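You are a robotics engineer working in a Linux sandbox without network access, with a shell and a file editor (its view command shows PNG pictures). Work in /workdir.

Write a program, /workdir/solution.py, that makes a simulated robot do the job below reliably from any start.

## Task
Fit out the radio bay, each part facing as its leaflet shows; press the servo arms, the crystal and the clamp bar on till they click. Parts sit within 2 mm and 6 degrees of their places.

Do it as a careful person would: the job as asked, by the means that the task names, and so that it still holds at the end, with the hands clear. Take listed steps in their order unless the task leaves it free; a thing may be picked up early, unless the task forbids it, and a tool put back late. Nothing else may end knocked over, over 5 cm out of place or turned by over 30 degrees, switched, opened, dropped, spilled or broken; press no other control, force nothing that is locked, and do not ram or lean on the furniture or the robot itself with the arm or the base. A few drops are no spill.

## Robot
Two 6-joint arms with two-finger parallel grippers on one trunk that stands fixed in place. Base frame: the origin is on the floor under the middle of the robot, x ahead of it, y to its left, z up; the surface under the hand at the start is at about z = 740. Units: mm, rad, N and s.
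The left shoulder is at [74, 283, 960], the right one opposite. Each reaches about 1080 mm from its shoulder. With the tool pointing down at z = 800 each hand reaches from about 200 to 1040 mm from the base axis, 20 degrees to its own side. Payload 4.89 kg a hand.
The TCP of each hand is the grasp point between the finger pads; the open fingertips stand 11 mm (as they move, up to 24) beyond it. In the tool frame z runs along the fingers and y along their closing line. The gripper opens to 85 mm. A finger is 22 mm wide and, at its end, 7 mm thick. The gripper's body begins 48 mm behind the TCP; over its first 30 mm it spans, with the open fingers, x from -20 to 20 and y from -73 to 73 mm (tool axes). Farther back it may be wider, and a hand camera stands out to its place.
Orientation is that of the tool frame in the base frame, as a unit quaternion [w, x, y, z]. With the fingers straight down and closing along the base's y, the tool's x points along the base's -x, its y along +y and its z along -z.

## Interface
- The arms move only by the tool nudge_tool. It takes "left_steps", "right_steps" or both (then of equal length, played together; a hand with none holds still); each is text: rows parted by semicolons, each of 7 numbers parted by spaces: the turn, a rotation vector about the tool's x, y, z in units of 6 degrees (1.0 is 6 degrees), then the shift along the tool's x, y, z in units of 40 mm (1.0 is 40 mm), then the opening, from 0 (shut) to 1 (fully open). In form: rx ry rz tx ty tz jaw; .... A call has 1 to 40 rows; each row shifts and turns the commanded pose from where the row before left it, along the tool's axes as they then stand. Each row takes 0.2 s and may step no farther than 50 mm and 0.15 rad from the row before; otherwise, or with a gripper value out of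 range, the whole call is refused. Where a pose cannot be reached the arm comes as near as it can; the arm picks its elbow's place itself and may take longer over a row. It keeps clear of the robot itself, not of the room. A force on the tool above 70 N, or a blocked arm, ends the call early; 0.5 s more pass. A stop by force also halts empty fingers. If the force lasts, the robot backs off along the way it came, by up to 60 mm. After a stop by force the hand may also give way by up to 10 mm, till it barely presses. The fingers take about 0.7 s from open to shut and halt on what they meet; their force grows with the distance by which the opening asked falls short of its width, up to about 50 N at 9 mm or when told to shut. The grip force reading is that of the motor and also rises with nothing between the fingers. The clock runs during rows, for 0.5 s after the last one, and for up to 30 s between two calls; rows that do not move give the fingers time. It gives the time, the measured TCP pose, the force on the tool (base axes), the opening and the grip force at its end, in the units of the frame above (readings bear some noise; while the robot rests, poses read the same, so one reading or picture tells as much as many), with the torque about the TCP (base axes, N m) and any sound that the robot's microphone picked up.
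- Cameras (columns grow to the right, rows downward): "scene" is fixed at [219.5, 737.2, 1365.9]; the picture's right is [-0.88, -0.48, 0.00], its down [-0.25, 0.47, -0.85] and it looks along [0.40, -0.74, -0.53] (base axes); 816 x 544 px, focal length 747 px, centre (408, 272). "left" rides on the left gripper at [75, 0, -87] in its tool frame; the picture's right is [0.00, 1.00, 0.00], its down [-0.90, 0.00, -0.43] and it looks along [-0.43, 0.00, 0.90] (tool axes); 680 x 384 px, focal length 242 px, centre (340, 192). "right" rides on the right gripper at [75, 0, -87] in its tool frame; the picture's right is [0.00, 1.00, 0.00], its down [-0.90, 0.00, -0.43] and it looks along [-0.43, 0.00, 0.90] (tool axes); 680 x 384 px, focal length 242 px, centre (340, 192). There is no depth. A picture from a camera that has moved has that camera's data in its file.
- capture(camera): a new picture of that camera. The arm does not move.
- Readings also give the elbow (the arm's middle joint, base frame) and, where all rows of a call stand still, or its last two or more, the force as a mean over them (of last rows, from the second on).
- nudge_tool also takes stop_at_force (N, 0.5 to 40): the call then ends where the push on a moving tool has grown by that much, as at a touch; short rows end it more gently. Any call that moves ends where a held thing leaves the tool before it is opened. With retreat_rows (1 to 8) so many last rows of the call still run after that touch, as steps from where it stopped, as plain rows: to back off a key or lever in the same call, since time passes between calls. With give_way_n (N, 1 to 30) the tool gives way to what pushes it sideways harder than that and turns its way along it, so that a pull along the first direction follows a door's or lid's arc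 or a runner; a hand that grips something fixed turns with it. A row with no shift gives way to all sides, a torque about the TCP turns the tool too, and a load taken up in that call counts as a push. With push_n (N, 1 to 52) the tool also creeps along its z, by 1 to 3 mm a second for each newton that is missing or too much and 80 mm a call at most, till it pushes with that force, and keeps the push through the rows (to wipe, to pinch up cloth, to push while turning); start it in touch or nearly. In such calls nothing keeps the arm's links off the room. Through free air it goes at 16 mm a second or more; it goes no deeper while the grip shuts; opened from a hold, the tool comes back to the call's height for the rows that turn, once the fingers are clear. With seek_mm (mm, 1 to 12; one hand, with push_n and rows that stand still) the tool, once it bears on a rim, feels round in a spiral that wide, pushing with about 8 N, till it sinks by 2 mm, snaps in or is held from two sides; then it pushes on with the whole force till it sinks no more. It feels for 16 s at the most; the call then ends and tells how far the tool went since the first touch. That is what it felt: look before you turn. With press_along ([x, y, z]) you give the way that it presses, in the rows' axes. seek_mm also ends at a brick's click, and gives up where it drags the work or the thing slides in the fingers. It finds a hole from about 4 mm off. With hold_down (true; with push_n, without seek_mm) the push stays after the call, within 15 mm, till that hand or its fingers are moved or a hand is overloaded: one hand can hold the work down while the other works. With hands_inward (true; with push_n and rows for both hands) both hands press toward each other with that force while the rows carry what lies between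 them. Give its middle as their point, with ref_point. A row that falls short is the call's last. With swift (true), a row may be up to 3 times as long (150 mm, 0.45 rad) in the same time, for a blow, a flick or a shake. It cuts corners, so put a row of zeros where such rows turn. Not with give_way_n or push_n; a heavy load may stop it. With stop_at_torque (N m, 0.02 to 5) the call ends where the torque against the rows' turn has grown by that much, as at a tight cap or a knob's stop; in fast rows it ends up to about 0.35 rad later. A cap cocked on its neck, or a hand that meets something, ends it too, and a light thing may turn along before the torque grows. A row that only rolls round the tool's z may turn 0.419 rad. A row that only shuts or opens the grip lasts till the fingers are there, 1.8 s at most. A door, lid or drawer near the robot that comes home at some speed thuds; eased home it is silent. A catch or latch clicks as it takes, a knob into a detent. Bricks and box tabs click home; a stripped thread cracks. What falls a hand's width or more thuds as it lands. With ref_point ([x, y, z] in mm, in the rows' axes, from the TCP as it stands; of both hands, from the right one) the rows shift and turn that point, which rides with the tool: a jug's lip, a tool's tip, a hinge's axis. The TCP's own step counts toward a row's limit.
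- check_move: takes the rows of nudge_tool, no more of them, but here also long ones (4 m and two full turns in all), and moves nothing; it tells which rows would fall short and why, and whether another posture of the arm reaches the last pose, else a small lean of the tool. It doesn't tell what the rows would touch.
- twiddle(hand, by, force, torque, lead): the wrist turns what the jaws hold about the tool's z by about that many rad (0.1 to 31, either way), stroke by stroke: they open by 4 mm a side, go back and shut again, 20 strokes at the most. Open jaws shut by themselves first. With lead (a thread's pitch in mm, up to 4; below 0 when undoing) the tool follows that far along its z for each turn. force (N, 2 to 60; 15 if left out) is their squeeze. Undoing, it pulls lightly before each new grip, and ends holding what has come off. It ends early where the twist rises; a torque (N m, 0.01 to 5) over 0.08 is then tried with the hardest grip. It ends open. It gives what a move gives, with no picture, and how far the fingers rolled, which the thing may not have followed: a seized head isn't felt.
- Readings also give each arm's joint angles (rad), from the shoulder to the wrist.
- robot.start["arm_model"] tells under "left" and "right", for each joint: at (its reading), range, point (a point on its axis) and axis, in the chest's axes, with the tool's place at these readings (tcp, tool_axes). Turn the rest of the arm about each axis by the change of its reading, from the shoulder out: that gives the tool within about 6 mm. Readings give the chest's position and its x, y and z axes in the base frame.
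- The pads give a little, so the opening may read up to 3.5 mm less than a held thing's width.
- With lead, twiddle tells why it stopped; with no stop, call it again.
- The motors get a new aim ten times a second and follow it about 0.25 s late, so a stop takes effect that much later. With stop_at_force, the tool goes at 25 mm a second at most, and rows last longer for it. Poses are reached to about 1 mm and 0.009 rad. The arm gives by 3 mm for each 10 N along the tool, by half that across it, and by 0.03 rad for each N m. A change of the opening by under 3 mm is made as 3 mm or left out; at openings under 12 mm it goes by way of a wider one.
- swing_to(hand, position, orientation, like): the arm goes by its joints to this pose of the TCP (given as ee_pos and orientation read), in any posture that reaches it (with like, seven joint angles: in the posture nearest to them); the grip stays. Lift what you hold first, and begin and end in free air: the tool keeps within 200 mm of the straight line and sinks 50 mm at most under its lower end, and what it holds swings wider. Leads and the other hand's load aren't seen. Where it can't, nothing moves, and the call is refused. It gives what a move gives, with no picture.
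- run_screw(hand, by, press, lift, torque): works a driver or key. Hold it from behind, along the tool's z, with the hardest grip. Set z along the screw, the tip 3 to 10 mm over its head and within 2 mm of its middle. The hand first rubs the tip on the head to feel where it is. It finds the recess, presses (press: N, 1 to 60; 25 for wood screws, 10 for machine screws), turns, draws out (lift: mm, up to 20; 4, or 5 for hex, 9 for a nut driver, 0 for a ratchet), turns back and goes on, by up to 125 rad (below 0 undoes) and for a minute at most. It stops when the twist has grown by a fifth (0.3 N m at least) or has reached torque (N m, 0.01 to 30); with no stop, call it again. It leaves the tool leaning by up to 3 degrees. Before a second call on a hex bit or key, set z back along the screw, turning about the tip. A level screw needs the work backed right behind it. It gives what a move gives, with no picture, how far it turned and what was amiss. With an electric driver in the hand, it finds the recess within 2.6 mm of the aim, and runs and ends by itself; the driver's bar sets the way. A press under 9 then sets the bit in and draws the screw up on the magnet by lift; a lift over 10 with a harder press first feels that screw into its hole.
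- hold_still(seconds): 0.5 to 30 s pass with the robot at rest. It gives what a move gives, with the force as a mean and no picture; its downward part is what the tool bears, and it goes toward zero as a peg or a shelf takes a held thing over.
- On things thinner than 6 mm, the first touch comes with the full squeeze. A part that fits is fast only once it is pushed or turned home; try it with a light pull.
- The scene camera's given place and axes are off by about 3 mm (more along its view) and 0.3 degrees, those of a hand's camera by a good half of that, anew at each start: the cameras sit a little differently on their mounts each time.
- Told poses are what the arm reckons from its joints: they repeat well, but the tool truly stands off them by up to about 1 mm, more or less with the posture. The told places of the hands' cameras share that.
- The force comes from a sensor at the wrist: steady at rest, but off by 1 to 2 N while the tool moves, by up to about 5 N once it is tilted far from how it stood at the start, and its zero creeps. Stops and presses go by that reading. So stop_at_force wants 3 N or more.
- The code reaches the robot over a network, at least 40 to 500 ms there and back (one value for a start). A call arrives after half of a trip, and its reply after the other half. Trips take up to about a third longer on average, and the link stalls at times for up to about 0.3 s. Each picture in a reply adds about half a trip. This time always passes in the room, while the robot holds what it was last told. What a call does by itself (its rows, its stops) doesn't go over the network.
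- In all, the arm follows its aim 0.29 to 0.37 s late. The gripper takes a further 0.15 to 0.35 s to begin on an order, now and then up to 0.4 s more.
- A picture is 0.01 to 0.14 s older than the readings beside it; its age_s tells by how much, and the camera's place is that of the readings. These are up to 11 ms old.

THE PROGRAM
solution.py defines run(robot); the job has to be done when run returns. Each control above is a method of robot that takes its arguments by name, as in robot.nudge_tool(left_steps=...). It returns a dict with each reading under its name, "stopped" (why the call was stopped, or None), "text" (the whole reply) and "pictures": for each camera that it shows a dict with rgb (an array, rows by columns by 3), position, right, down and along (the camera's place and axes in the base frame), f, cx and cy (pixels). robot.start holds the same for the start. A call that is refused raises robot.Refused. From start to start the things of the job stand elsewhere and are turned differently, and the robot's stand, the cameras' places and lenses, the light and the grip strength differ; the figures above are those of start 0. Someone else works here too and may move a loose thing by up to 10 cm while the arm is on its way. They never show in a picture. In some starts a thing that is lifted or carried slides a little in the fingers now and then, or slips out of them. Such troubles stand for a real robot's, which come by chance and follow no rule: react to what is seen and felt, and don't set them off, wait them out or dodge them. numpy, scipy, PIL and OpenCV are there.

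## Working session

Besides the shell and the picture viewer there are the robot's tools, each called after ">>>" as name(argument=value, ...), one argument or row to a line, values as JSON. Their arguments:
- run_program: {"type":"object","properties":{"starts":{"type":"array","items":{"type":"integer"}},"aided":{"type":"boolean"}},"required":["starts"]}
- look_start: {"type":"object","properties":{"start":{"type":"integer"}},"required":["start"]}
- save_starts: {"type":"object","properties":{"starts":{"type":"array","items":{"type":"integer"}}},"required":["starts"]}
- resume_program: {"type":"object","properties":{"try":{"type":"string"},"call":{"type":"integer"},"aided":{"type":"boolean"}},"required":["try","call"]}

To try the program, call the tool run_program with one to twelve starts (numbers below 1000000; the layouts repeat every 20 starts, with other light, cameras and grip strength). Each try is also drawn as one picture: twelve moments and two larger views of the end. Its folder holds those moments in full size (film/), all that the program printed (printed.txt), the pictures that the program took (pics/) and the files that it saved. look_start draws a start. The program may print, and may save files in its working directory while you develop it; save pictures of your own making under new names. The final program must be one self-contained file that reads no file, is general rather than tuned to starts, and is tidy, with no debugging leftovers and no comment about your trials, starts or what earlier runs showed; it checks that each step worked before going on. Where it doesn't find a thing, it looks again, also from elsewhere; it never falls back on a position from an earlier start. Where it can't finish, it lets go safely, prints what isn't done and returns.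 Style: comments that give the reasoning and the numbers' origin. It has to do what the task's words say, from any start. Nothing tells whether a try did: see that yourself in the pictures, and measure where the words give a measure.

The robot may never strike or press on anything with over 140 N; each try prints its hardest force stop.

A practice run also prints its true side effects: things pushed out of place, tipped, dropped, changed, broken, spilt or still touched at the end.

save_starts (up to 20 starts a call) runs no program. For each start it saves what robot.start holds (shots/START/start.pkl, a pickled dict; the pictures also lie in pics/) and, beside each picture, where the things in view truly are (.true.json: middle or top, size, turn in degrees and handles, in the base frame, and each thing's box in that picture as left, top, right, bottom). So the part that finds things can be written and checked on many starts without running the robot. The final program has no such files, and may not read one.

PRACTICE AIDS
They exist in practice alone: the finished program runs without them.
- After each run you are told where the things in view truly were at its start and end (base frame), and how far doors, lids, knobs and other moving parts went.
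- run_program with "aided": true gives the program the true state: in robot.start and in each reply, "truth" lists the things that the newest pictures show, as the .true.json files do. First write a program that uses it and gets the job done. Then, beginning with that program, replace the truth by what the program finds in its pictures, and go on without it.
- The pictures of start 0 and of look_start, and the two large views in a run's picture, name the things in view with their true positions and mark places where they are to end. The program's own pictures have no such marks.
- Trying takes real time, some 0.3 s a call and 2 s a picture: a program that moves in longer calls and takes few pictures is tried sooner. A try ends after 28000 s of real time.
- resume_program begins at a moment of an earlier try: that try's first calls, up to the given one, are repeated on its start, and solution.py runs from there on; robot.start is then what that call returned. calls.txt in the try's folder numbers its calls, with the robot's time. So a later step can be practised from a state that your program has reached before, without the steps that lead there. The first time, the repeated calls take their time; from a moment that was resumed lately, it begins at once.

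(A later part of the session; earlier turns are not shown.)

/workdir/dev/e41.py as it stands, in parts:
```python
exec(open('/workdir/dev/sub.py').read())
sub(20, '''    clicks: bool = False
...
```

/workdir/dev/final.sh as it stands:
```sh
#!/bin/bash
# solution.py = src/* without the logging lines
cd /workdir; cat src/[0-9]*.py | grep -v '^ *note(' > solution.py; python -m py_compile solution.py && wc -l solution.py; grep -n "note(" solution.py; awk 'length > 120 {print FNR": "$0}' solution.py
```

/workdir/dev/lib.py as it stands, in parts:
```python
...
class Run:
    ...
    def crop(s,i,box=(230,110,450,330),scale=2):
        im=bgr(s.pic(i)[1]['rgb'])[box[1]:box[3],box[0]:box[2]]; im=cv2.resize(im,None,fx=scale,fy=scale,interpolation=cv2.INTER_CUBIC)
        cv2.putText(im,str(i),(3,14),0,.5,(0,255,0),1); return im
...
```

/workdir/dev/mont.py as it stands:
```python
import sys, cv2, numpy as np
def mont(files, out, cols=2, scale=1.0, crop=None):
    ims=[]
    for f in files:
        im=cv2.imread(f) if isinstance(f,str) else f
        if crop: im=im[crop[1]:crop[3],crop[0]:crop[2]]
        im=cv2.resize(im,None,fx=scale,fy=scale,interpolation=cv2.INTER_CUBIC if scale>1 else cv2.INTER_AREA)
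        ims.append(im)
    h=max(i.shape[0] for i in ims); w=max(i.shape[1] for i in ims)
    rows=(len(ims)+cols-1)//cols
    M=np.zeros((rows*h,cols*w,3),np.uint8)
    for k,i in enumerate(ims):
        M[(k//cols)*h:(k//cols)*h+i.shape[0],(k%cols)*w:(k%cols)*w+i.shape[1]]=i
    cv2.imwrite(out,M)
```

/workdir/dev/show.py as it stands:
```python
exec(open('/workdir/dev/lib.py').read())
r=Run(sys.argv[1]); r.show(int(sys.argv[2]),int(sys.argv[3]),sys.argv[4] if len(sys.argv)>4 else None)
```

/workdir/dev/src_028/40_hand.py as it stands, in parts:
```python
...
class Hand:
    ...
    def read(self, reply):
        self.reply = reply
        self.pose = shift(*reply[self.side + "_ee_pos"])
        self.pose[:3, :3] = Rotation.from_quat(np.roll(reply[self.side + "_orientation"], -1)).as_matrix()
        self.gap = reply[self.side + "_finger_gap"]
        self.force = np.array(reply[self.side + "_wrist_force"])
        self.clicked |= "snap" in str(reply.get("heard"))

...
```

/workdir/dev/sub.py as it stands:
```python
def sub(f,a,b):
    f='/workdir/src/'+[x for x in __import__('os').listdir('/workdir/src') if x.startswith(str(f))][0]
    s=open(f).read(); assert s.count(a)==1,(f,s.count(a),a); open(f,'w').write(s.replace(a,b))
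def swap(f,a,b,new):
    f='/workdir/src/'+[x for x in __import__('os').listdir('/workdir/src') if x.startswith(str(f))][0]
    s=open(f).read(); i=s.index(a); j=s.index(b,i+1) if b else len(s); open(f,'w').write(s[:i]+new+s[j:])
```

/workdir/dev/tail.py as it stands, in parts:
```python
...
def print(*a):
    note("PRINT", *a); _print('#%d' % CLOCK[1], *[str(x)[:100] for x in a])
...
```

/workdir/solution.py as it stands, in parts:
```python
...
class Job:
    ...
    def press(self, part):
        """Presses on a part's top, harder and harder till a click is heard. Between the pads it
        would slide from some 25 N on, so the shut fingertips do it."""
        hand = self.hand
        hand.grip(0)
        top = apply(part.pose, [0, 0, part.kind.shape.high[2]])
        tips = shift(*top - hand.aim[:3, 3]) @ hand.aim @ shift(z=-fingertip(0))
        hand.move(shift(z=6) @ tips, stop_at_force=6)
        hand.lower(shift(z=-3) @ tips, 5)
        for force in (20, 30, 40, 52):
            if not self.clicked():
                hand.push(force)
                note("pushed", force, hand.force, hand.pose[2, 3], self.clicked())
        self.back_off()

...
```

>>> run_program(
  starts=[10468,401,403,405,410,414,417,419],
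  aided=true,
)

```text
start 10468: the program ran to its end; ended at 922 s after 416 calls; force stops 1, the hardest at 70 N; side effects: none; picture: runs/030_start10468/film.png
truly, at the start (base frame, mm): radio bay middle [715.0, -70.0, 781.0], turned -83.0 degrees; standard servo middle [408.0, -29.0, 762.0], turned -101.0 degrees; standard servo middle [639.0, 265.0, 762.0], turned -94.0 degrees; standard servo middle [738.0, 121.0, 762.0], turned -122.0 degrees; radio receiver middle [743.0, -265.0, 750.0], turned 173.0 degrees; receiver pack middle [783.0, -348.0, 754.0], turned -22.0 degrees; servo arm middle [509.0, -76.0, 765.0], turned -75.0 degrees; servo arm middle [518.0, -110.0, 765.0], turned -75.0 degrees; servo arm middle [528.0, -144.0, 765.0], turned -75.0 degrees; receiver crystal middle [663.0, 100.0, 743.0], turned 115.0 degrees; clamp bar middle [552.0, -235.0, 762.0], turned -75.0 degrees; small parts board middle [531.0, -156.0, 752.0], turned -75.0 degrees; green scrap tray middle [650.0, -460.0, 757.0], turned -90.0 degrees
truly, at the end (base frame, mm): radio bay middle [715.0, -70.0, 781.0], turned -83.0 degrees; standard servo middle [408.0, -29.0, 762.0], turned -101.0 degrees; standard servo middle [639.0, 265.0, 762.0], turned -94.0 degrees; standard servo middle [738.0, 121.0, 762.0], turned -122.0 degrees; radio receiver middle [743.0, -265.0, 750.0], turned 173.0 degrees; receiver pack middle [703.0, 27.0, 796.0], turned 97.0 degrees; servo arm middle [509.0, -76.0, 765.0], turned -75.0 degrees; servo arm middle [518.0, -110.0, 765.0], turned -75.0 degrees; servo arm middle [528.0, -144.0, 765.0], turned -75.0 degrees; receiver crystal middle [663.0, 100.0, 743.0], turned 115.0 degrees; clamp bar middle [702.0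, 27.0, 816.0], turned 97.0 degrees; green scrap tray middle [650.0, -460.0, 757.0], turned -90.0 degrees; spinner cone middle [690.0, -690.0, 894.0], turned -90.0 degrees; broken propeller middle [690.0, -683.0, 859.0], turned -90.0 degrees; drive plate middle [690.0, -690.0, 850.0], turned -90.0 degrees; small parts board middle [531.0, -156.0, 752.0], turned -75.0 degrees
#52 Trouble with a pack: the right hand was stopped: stopped in row 11 (right hand): the held thing left
#311 Trouble with a clamp bar: the right hand was stopped: stopped in row 2 (right hand): the force on th
#415 The radio bay is fitted out.

start 401: the program ran to its end; ended at 519 s after 221 calls; force stops 0; side effects: none; picture: runs/030_start401/film.png
truly, at the start (base frame, mm): radio bay middle [666.0, -92.0, 781.0], turned -87.0 degrees; standard servo middle [375.0, -96.0, 762.0], turned -78.0 degrees; standard servo middle [389.0, 175.0, 762.0], turned -116.0 degrees; standard servo middle [470.0, 117.0, 762.0], turned 34.0 degrees; radio receiver middle [380.0, -162.0, 750.0], turned -47.0 degrees; receiver pack middle [532.0, -216.0, 754.0], turned 118.0 degrees; servo arm middle [520.0, 22.0, 765.0], turned -94.0 degrees; servo arm middle [517.0, -13.0, 765.0], turned -94.0 degrees; servo arm middle [515.0, -48.0, 765.0], turned -94.0 degrees; receiver crystal middle [606.0, 111.0, 743.0], turned 11.0 degrees; clamp bar middle [509.0, -143.0, 762.0], turned -94.0 degrees; green scrap tray middle [600.0, -460.0, 757.0], turned -90.0 degrees; leaflet middle [866.0, -21.0, 873.0], turned -94.0 degrees; broken propeller middle [640.0, -683.0, 859.0], turned -90.0 degrees; small parts board middle [514.0, -61.0, 752.0], turned -94.0 degrees; motor test stand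 middle [640.0, -690.0, 818.0], turned -90.0 degrees
truly, at the end (base frame, mm): radio bay middle [666.0, -92.0, 781.0], turned -87.0 degrees; standard servo middle [375.0, -96.0, 762.0], turned -78.0 degrees; standard servo middle [389.0, 175.0, 762.0], turned -116.0 degrees; standard servo middle [470.0, 117.0, 762.0], turned 34.0 degrees; radio receiver middle [380.0, -162.0, 750.0], turned -47.0 degrees; receiver pack middle [661.0, 5.0, 796.0], turned -87.0 degrees; servo arm middle [515.0, 23.0, 765.0], turned -94.0 degrees; servo arm middle [513.0, -12.0, 765.0], turned -94.0 degrees; servo arm middle [419.0, -129.0, 745.0], turned -128.0 degrees; receiver crystal middle [606.0, 111.0, 743.0], turned 11.0 degrees; clamp bar middle [660.0, 5.0, 816.0], turned -87.0 degrees; green scrap tray middle [600.0, -460.0, 757.0], turned -90.0 degrees; spinner cone middle [640.0, -690.0, 894.0], turned -90.0 degrees; folded blue t-shirt middle [570.0, 643.0, 771.0], turned -89.0 degrees; broken propeller middle [640.0, -683.0, 859.0], turned -90.0 degrees; drive plate middle [640.0, -690.0, 850.0], turned -90.0 degrees
#220 The radio bay is fitted out.

start 403: the program ran to its end; ended at 319 s after 154 calls; force stops 0; side effects: none; picture: runs/030_start403/film.png
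truly, at the start (base frame, mm): radio bay middle [657.0, 22.0, 781.0], turned -88.0 degrees; standard servo middle [432.0, 176.0, 762.0], turned 133.0 degrees; standard servo middle [544.0, 213.0, 762.0], turned -133.0 degrees; standard servo middle [675.0, 294.0, 762.0], turned 88.0 degrees; radio receiver middle [654.0, -179.0, 750.0], turned 51.0 degrees; receiver pack middle [383.0, -66.0, 754.0], turned -160.0 degrees; servo arm middle [526.0, 111.0, 765.0], turned -89.0 degrees; servo arm middle [527.0, 76.0, 765.0], turned -89.0 degrees; servo arm middle [527.0, 41.0, 765.0], turned -89.0 degrees; receiver crystal middle [783.0, -217.0, 743.0], turned 135.0 degrees; clamp bar middle [528.0, -54.0, 762.0], turned -89.0 degrees; green scrap tray middle [600.0, -360.0, 757.0], turned -90.0 degrees; leaflet middle [881.0, 63.0, 873.0], turned -91.0 degrees; spinner cone middle [640.0, -590.0, 894.0], turned -90.0 degrees; small parts board middle [527.0, 29.0, 752.0], turned -89.0 degrees; broken propeller middle [640.0, -583.0, 859.0], turned -90.0 degrees
truly, at the end (base frame, mm): radio bay middle [657.0, 22.0, 781.0], turned -88.0 degrees; standard servo middle [432.0, 176.0, 762.0], turned 133.0 degrees; standard servo middle [544.0, 213.0, 762.0], turned -133.0 degrees; standard servo middle [675.0, 294.0, 762.0], turned 88.0 degrees; radio receiver middle [654.0, -179.0, 750.0], turned 51.0 degrees; receiver pack middle [655.0, 119.0, 796.0], turned -88.0 degrees; servo arm middle [526.0, 111.0, 765.0], turned -89.0 degrees; servo arm middle [527.0, 76.0, 765.0], turned -89.0 degrees; servo arm middle [528.0, 41.0, 765.0], turned -89.0 degrees; receiver crystal middle [783.0, -217.0, 743.0], turned 135.0 degrees; clamp bar middle [654.0, 119.0, 816.0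], turned 92.0 degrees; spinner cone middle [640.0, -590.0, 894.0], turned -90.0 degrees; broken propeller middle [640.0, -583.0, 859.0], turned -90.0 degrees; drive plate middle [640.0, -590.0, 850.0], turned -90.0 degrees; green scrap tray middle [600.0, -360.0, 757.0], turned -90.0 degrees; motor test stand middle [640.0, -590.0, 818.0], turned -90.0 degrees
#153 The radio bay is fitted out.

start 405: the program ran to its end; ended at 531 s after 232 calls; force stops 0; side effects: none; picture: runs/030_start405/film.png
truly, at the start (base frame, mm): radio bay middle [702.0, 73.0, 781.0], turned -88.0 degrees; standard servo middle [771.0, 259.0, 762.0], turned -162.0 degrees; standard servo middle [573.0, 233.0, 762.0], turned -178.0 degrees; standard servo middle [649.0, 299.0, 762.0], turned -91.0 degrees; radio receiver middle [611.0, -187.0, 750.0], turned -10.0 degrees; receiver pack middle [623.0, -117.0, 754.0], turned 144.0 degrees; servo arm middle [553.0, 125.0, 765.0], turned -99.0 degrees; servo arm middle [547.0, 90.0, 765.0], turned -99.0 degrees; servo arm middle [542.0, 56.0, 765.0], turned -99.0 degrees; receiver crystal middle [778.0, -112.0, 743.0], turned 83.0 degrees; clamp bar middle [526.0, -38.0, 762.0], turned -99.0 degrees; green scrap tray middle [650.0, -310.0, 757.0], turned -90.0 degrees; small parts board middle [539.0, 43.0, 752.0], turned -99.0 degrees; leaflet middle [929.0, -2.0, 873.0], turned -90.0 degrees; spinner cone middle [690.0, -540.0, 894.0], turned -90.0 degrees; broken propeller middle [690.0, -533.0, 859.0], turned -90.0 degrees
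truly, at the end (base frame, mm): radio bay middle [702.0, 73.0, 781.0], turned -88.0 degrees; standard servo middle [771.0, 259.0, 762.0], turned -162.0 degrees; standard servo middle [573.0, 233.0, 762.0], turned -178.0 degrees; standard servo middle [649.0, 299.0, 762.0], turned -91.0 degrees; radio receiver middle [611.0, -187.0, 750.0], turned -10.0 degrees; receiver pack middle [700.0, 169.0, 796.0], turned 92.0 degrees; servo arm middle [553.0, 125.0, 765.0], turned -99.0 degrees; servo arm middle [547.0, 90.0, 765.0], turned -99.0 degrees; servo arm middle [542.0, 56.0, 765.0], turned -99.0 degrees; receiver crystal middle [778.0, -112.0, 743.0], turned 83.0 degrees; clamp bar middle [699.0, 170.0, 816.0], turned -89.0 degrees; spinner cone middle [690.0, -540.0, 894.0], turned -90.0 degrees; broken propeller middle [690.0, -533.0, 859.0], turned -90.0 degrees; drive plate middle [690.0, -540.0, 850.0], turned -90.0 degrees; motor test stand middle [690.0, -540.0, 818.0], turned -90.0 degrees; green scrap tray middle [650.0, -310.0, 757.0], turned -90.0 degrees
#231 The radio bay is fitted out.

start 410: the program ran to its end; ended at 316 s after 161 calls; force stops 0; side effects: none; picture: runs/030_start410/film.png
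truly, at the start (base frame, mm): radio bay middle [694.0, 22.0, 781.0], turned 86.0 degrees; standard servo middle [739.0, 240.0, 762.0], turned -24.0 degrees; standard servo middle [474.0, 192.0, 762.0], turned -160.0 degrees; standard servo middle [666.0, 216.0, 762.0], turned -43.0 degrees; radio receiver middle [535.0, -218.0, 750.0], turned -169.0 degrees; receiver pack middle [725.0, -302.0, 754.0], turned 38.0 degrees; servo arm middle [542.0, 93.0, 765.0], turned -84.0 degrees; servo arm middle [546.0, 58.0, 765.0], turned -84.0 degrees; servo arm middle [550.0, 23.0, 765.0], turned -84.0 degrees; receiver crystal middle [782.0, -165.0, 743.0], turned -110.0 degrees; clamp bar middle [560.0, -71.0, 762.0], turned -84.0 degrees; small parts board middle [551.0, 11.0, 752.0], turned -84.0 degrees; green scrap tray middle [650.0, -410.0, 757.0], turned -90.0 degrees
truly, at the end (base frame, mm): radio bay middle [694.0, 22.0, 781.0], turned 86.0 degrees; standard servo middle [739.0, 240.0, 762.0], turned -24.0 degrees; standard servo middle [474.0, 192.0, 762.0], turned -160.0 degrees; standard servo middle [666.0, 216.0, 762.0], turned -43.0 degrees; radio receiver middle [535.0, -218.0, 750.0], turned -169.0 degrees; receiver pack middle [689.0, -75.0, 796.0], turned 87.0 degrees; servo arm middle [542.0, 93.0, 765.0], turned -84.0 degrees; servo arm middle [546.0, 58.0, 765.0], turned -84.0 degrees; servo arm middle [550.0, 23.0, 765.0], turned -84.0 degrees; receiver crystal middle [782.0, -165.0, 743.0], turned -110.0 degrees; clamp bar middle [688.0, -75.0, 816.0], turned -93.0 degrees; broken propeller middle [690.0, -633.0, 859.0], turned -90.0 degrees; green scrap tray middle [650.0, -410.0, 757.0], turned -90.0 degrees; folded blue t-shirt middle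 [620.0, 693.0, 771.0], turned -89.0 degrees; motor test stand middle [690.0, -640.0, 818.0], turned -90.0 degrees; folded blue t-shirt middle [623.0, 697.0, 750.0], turned -91.0 degrees
#160 The radio bay is fitted out.

start 414: the program ran to its end; ended at 467 s after 195 calls; force stops 0; side effects: none; picture: runs/030_start414/film.png
truly, at the start (base frame, mm): radio bay middle [692.0, 70.0, 781.0], turned -96.0 degrees; standard servo middle [757.0, 312.0, 762.0], turned -23.0 degrees; standard servo middle [617.0, 260.0, 762.0], turned -8.0 degrees; standard servo middle [657.0, 352.0, 762.0], turned -152.0 degrees; radio receiver middle [495.0, -54.0, 750.0], turned -118.0 degrees; receiver pack middle [660.0, -150.0, 754.0], turned 30.0 degrees; servo arm middle [512.0, 201.0, 765.0], turned -93.0 degrees; servo arm middle [510.0, 166.0, 765.0], turned -93.0 degrees; servo arm middle [509.0, 131.0, 765.0], turned -93.0 degrees; receiver crystal middle [583.0, -77.0, 743.0], turned 20.0 degrees; clamp bar middle [504.0, 36.0, 762.0], turned -93.0 degrees; green scrap tray middle [600.0, -310.0, 757.0], turned -90.0 degrees; small parts board middle [508.0, 118.0, 752.0], turned -93.0 degrees
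truly, at the end (base frame, mm): radio bay middle [692.0, 70.0, 781.0], turned -96.0 degrees; standard servo middle [757.0, 312.0, 762.0], turned -23.0 degrees; standard servo middle [617.0, 260.0, 762.0], turned -8.0 degrees; standard servo middle [657.0, 352.0, 762.0], turned -152.0 degrees; radio receiver middle [495.0, -54.0, 750.0], turned -118.0 degrees; receiver pack middle [703.0, 167.0, 796.0], turned 83.0 degrees; receiver crystal middle [583.0, -77.0, 743.0], turned 20.0 degrees; clamp bar middle [703.0, 167.0, 816.0], turned -96.0 degrees; spinner cone middle [640.0, -540.0, 894.0], turned -90.0 degrees; broken propeller middle [640.0, -533.0, 859.0], turned -90.0 degrees; drive plate middle [640.0, -540.0, 850.0], turned -90.0 degrees; motor test stand middle [640.0, -540.0, 818.0], turned -90.0 degrees; green scrap tray middle [600.0, -310.0, 757.0], turned -90.0 degrees; new propeller middle [600.0, -760.0, 770.0], turned 0.0 degrees
#194 The radio bay is fitted out.

start 417: the program ran to its end; ended at 426 s after 177 calls; force stops 0; side effects: none; picture: runs/030_start417/film.png
truly, at the start (base frame, mm): radio bay middle [729.0, 111.0, 781.0], turned -84.0 degrees; standard servo middle [739.0, 319.0, 762.0], turned 88.0 degrees; standard servo middle [606.0, 220.0, 762.0], turned -22.0 degrees; standard servo middle [489.0, 191.0, 762.0], turned -76.0 degrees; radio receiver middle [663.0, -200.0, 750.0], turned 172.0 degrees; receiver pack middle [782.0, -106.0, 754.0], turned 170.0 degrees; servo arm middle [528.0, 109.0, 765.0], turned -97.0 degrees; servo arm middle [524.0, 74.0, 765.0], turned -97.0 degrees; servo arm middle [520.0, 39.0, 765.0], turned -97.0 degrees; receiver crystal middle [619.0, 31.0, 743.0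], turned 162.0 degrees; clamp bar middle [509.0, -55.0, 762.0], turned -97.0 degrees; green scrap tray middle [650.0, -310.0, 757.0], turned -90.0 degrees; small parts board middle [518.0, 27.0, 752.0], turned -97.0 degrees; leaflet middle [937.0, 72.0, 873.0], turned -88.0 degrees; spinner cone middle [690.0, -540.0, 894.0], turned -90.0 degrees
truly, at the end (base frame, mm): radio bay middle [729.0, 111.0, 781.0], turned -84.0 degrees; standard servo middle [739.0, 319.0, 762.0], turned 88.0 degrees; standard servo middle [606.0, 220.0, 762.0], turned -22.0 degrees; standard servo middle [489.0, 191.0, 762.0], turned -76.0 degrees; radio receiver middle [663.0, -200.0, 750.0], turned 172.0 degrees; receiver pack middle [718.0, 207.0, 796.0], turned 97.0 degrees; servo arm middle [528.0, 109.0, 765.0], turned -97.0 degrees; servo arm middle [524.0, 74.0, 765.0], turned -97.0 degrees; servo arm middle [520.0, 39.0, 765.0], turned -97.0 degrees; receiver crystal middle [619.0, 31.0, 743.0], turned 162.0 degrees; clamp bar middle [718.0, 207.0, 816.0], turned -84.0 degrees; spinner cone middle [690.0, -540.0, 894.0], turned -90.0 degrees; broken propeller middle [690.0, -533.0, 859.0], turned -90.0 degrees; drive plate middle [690.0, -540.0, 850.0], turned -90.0 degrees; motor test stand middle [690.0, -540.0, 818.0], turned -90.0 degrees; green scrap tray middle [650.0, -310.0, 757.0], turned -90.0 degrees
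#176 The radio bay is fitted out.

start 419: the program ran to its end; ended at 480 s after 208 calls; force stops 0; side effects: none; picture: runs/030_start419/film.png
truly, at the start (base frame, mm): radio bay middle [678.0, -94.0, 781.0], turned -95.0 degrees; standard servo middle [746.0, 212.0, 762.0], turned -162.0 degrees; standard servo middle [549.0, 226.0, 762.0], turned -153.0 degrees; standard servo middle [656.0, 148.0, 762.0], turned 157.0 degrees; radio receiver middle [366.0, -193.0, 750.0], turned -102.0 degrees; receiver pack middle [486.0, -248.0, 754.0], turned -73.0 degrees; servo arm middle [506.0, -11.0, 765.0], turned -88.0 degrees; servo arm middle [507.0, -46.0, 765.0], turned -88.0 degrees; servo arm middle [509.0, -81.0, 765.0], turned -88.0 degrees; receiver crystal middle [517.0, 94.0, 743.0], turned -67.0 degrees; clamp bar middle [512.0, -176.0, 762.0], turned -88.0 degrees; green scrap tray middle [600.0, -460.0, 757.0], turned -90.0 degrees; small parts board middle [509.0, -94.0, 752.0], turned -88.0 degrees; leaflet middle [889.0, -81.0, 873.0], turned -89.0 degrees; broken propeller middle [640.0, -683.0, 859.0], turned -90.0 degrees
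truly, at the end (base frame, mm): radio bay middle [678.0, -94.0, 781.0], turned -95.0 degrees; standard servo middle [746.0, 212.0, 762.0], turned -162.0 degrees; standard servo middle [549.0, 226.0, 762.0], turned -153.0 degrees; standard servo middle [656.0, 148.0, 762.0], turned 157.0 degrees; radio receiver middle [366.0, -193.0, 750.0], turned -102.0 degrees; receiver pack middle [687.0, 2.0, 796.0], turned -96.0 degrees; servo arm middle [506.0, -11.0, 765.0], turned -88.0 degrees; servo arm middle [507.0, -46.0, 765.0], turned -88.0 degrees; servo arm middle [509.0, -81.0, 765.0], turned -88.0 degrees; receiver crystal middle [517.0, 94.0, 743.0], turned -67.0 degrees; clamp bar middle [687.0, 3.0, 816.0], turned -95.0 degrees; green scrap tray middle [600.0, -460.0, 757.0], turned -90.0 degrees; spinner cone middle [640.0, -690.0, 894.0], turned -90.0 degrees; broken propeller middle [640.0, -683.0, 859.0], turned -90.0 degrees; folded blue t-shirt middle [570.0, 643.0, 771.0], turned -89.0 degrees; drive plate middle [640.0, -690.0, 850.0], turned -90.0 degrees
#207 The radio bay is fitted out.
```

```bash
cd /workdir; export OMP_NUM_THREADS=1 OPENBLAS_NUM_THREADS=1; timeout 200 python dev/show.py 030_start10468 296 322 "clamp bar" | grep -v "trial\|propp" | cut -c1-200; timeout 200 python - <<'EOF'
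exec(open('/workdir/dev/lib.py').read())
ims=[]
for t in (10468,401,403,405,410,414,417,419):
    r=Run('030_start%d'%t); i=[int(l.split()[0][1:]) for l in r.notes if ' place pack' in l][-1]
    ims.append(r.crop(i,(255,110,425,300),1.3))
r=Run('030_start10468'); caps=[i for i in range(285,325) if r.log[i][0]=='capture']; print(caps)
ims+=[r.crop(i,(255,110,425,300),1.3) for i in ([c for c in caps if c<311][-3:]+[c for c in caps if c>311][:1])]
cv2.imwrite('dev/m1.png',np.vstack([np.hstack(ims[k:k+4]) for k in (0,4,8)]))
EOF
```

```text
296 r rows 3 {'stop_at_': 5} -> [700.8  26.8 843.2] F [-0.5  0.1  2. ] gap 0.0  3 (right hand): the force on the tool changed by as much as was asked; the commanded pose now l
297 r rows 4 {'push_n': 20} -> [700.8  26.8 843. ] F [-5.2 -2.5 20.3] gap 0.0 
       #297 702s pushed 20 [-5.2 -2.5 20.3] 843.00 False
298 r rows 4 {'push_n': 30} -> [700.8  26.8 843. ] F [-7.2 -3.8 29.8] gap 0.0 
       #298 703s pushed 30 [-7.2 -3.8 29.8] 843.00 False
299 r rows 4 {'push_n': 40} -> [700.8  26.8 843. ] F [-9.5 -5.1 39.7] gap 0.0 
       #299 705s pushed 40 [-9.5 -5.1 39.7] 843.00 False
300 r rows 4 {'push_n': 52} -> [700.8  26.8 842.9] F [-12.5  -7.   53.2] gap 0.0 
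       #300 707s pushed 52 [-12.5  -7.   53.2] 842.90 False
301 r rows 4 {} -> [701.   26.7 871.7] F [ 0.4  0.3 -0.1] gap 0.0 
302 r rows 1 {} -> [700.9  26.7 871.6] F [0.6 0.5 0. ] gap 60.0 
303 look r true [702.0, 27.0, 816.0] yaw 97.0 tilt 180 intool [-1.23 -0.07 55.6 ]
       #303 710s bay [0.84] [ 0.02  0.33  0.    0.    0.   -0.02]
       #303 710s place clamp bar 0.91 True [-0.24 -0.12 -0.06 -1.25  0.   -0.24]
304 r rows 1 {} -> [700.9  26.7 871.6] F [ 0.3  0.4 -0.2] gap 0.0 
305 r rows 3 {'stop_at_': 6} -> [701.1  27.  850.3] F [0.2 0.1 0.6] gap 0.0 
306 r rows 4 {'stop_at_': 5} -> [701.3  27.1 843.2] F [0.8 0.6 1.1] gap 0.0  4 (right hand): the force on the tool changed by as much as was asked; the commanded pose now l
307 r rows 4 {'push_n': 20} -> [701.3  27.2 843.1] F [-4.  -1.9 20. ] gap 0.0 
       #307 719s pushed 20 [-4.  -1.9 20. ] 843.10 False
308 r rows 4 {'push_n': 30} -> [701.3  27.2 843.1] F [-6.3 -3.3 29.5] gap 0.0 
       #308 721s pushed 30 [-6.3 -3.3 29.5] 843.10 False
309 r rows 4 {'push_n': 40} -> [701.3  27.2 843. ] F [-8.7 -4.7 39. ] gap 0.0 
       #309 722s pushed 40 [-8.7 -4.7 39. ] 843.00 False
310 r rows 4 {'push_n': 52} -> [701.3  27.2 843. ] F [-11.6  -6.4  52.6] gap 0.0 
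       #310 724s pushed 52 [-11.6  -6.4  52.6] 843.00 False
311 r rows 4 {} -> [701.5  27.3 843.2] F [-0.1  0.3  3.2] gap 0.0  2 (right hand): the force on the tool passed its limit at 70 N (the readings are from after the
       #311 725s PRINT Trouble with a clamp bar: the right hand was stopped: stopped in row 2 (right hand): the force on the tool passed its limit at 70 N (the readings are from
312 r rows 3 {} -> [702.4  27.5 872.7] F [-0.1  0.4  0. ] gap 0.0 
313 r rows 11 {} -> [ 469.8 -169.8  984.8] F [0.5 1.8 0.4] gap 85.1 
314 look r true [702.0, 27.0, 816.0] yaw 98.0 tilt 180 intool [-232.26  197.01  168.48]
315 r rows 9 {} -> [ 730.4 -170.4  984.9] F [-0.5  0.2 -0.7] gap 85.1 
316 look r true [702.0, 27.0, 816.0] yaw 98.0 tilt 180 intool [ 28.34 198.13 168.05]
317 r rows 10 {} -> [ 560.  -115.1 1000.7] F [0.7 2.4 2.2] gap 85.1 
318 look r true [702.0, 27.0, 816.0] yaw 98.0 tilt 180 intool [-10.55 141.98 232.81]
319 r rows 9 {} -> [ 340.  -264.3  930.5] F [0.7 0.7 0.1] gap 85.1 
320 look r true [702.0, 27.0, 816.0] yaw 98.0 tilt 180 intool [-363.39  289.39  114.94]
321 r rows 9 {} -> [ 560.2 -295.3  930.2] F [0.2 0.8 0.3] gap 85.1 
[286, 289, 293, 303, 314, 316, 318, 320, 322, 324]
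```

View /workdir/dev/m1.png

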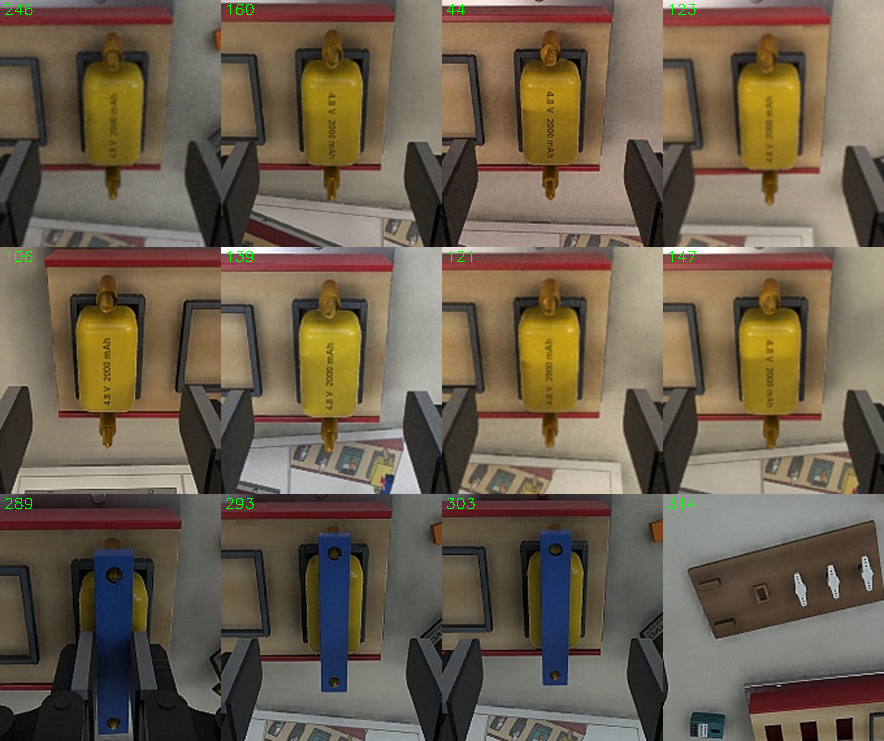

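```bash
cd /workdir; cat runs/0[12][0-9]_*/notes.txt runs/030_*/notes.txt 2>/dev/null | grep " pushed " | awk '$NF=="True"{c[$4]++} END{for(k in c) print k, c[k]}' | sort -n; grep -l "pushed 52 .*True" runs/*/notes.txt | head; grep -h "pushed 52" runs/*/notes.txt | wc -l; grep -h "limit at 70" runs/*/notes.txt | cut -c1-90; grep "sight pack" runs/030_*/notes.txt | cut -d: -f2 | awk '{gsub(/\[/,""); print $5}' | sort -n | awk '{a[NR]=$1} END{print NR, a[1], a[int(NR/4)], a[int(NR/2)], a[NR]}'; grep "sight pack" runs/030_*/notes.txt | grep -c "\[[0-9.]* [0-9.]* [0-9.]* [0-9.]*\]"
```

```text
12 2
17 10
20 62
22 23
30 109
40 1
27
#206 416s PRINT crystal: the right hand was stopped: stopped in row 2 (right hand): the fo
#1095 2815s PRINT Trouble with a clamp bar: the left hand was stopped: stopped in row 2 (l
#311 725s PRINT Trouble with a clamp bar: the right hand was stopped: stopped in row 2 (ri
122 0.60 0.85 0.96 1.03
13
```

```bash
cd /workdir; python - <<'EOF'
exec(open('/workdir/dev/sub.py').read())
sub(60, "        for force in (20, 30, 40, 52):\n", "        for force in (20, 30, 40, 47):  # a push fit takes 45 N at most, and the sensor may be 2 N off\n")
EOF
dev/final.sh; cp solution.py dev/solution_031.py; diff dev/solution_026.py solution.py; grep -n -i "open(\|pickle\|truth\|debug\|todo\|earlier run" solution.py; python - <<'EOF'
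import ast,re
s=open('/workdir/solution.py').read(); t=ast.parse(s)
names={n.name for n in ast.walk(t) if isinstance(n,(ast.FunctionDef,ast.ClassDef))}|{a.asname or a.name for n in ast.walk(t) if isinstance(n,(ast.Import,ast.ImportFrom)) for a in n.names}|{x.id for n in t.body if isinstance(n,ast.Assign) for g in n.targets for x in ast.walk(g) if isinstance(x,ast.Name)}
print('unused:',[n for n in names if len(re.findall(r'\b%s\b'%n,s))<2])
EOF
```

```text
1769 solution.py
303a304
>     rolls: tuple = (0,)  # the turns about its length that leave its outline the same
314c315,316
<             (Hold(0, 14.2, 11, (9.5, 23)), Hold(2, 8, 11, (0, 29)), Hold(1, 8, 25.75, (6, 23))), 7.1, (0, 180))
---
>             (Hold(0, 14.2, 11, (9.5, 23)), Hold(2, 8, 11, (0, 29)), Hold(1, 8, 25.75, (6, 23))),
>             7.1, (0, 180), rolls=(0, 90, 180, 270))
321c323
<            (Hold(0, 6.8, 11, (2.5, 7.75)), Hold(2, 6.8, 11, (0, 7.75))), 11.0, (0, 180), True)
---
>            (Hold(0, 6.8, 11, (2.5, 7.75)), Hold(2, 6.8, 11, (0, 7.75))), 11.0, (0, 180), True, (0, 180))
663a666,672
> def likeliest_twin(kind, pose, was):
>     """Of the poses that give the same outline, the nearest to how the part was thought to lie. So
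>     a new look doesn't undo what is known of its faces."""
>     twins = [rolled(kind.shape, pose, roll) @ turn(z=yaw) for roll in kind.rolls for yaw in kind.yaws]
>     return min(twins, key=lambda twin: apart(was, twin)[1])
> 
> 
1268c1277
<     rolls: int = 0  # how many of its faces have been tried for the top
---
>     faces: int = 0  # how many of its faces have been tried for the top
1426c1435
<         part.pose = best(trials)[0]
---
>         part.pose = likeliest_twin(kind, best(trials)[0], was)
1435c1444
<         if part.kind is not pack or upward(part.pose)[2] <= 0 or part.rolls == 4 or shows_print(view, part.pose):
---
>         if part.kind is not pack or upward(part.pose)[2] <= 0 or part.faces == 4 or shows_print(view, part.pose):
1437c1446
<         part.pose, part.rolls = rolled(PACK, part.pose, 90), part.rolls + 1
---
>         part.pose, part.faces = rolled(PACK, part.pose, 90), part.faces + 1
1645c1654
<         for force in (20, 30, 40, 52):
---
>         for force in (20, 30, 40, 47):  # a push fit takes 45 N at most, and the sensor may be 2 N off
unused: ['run']
```

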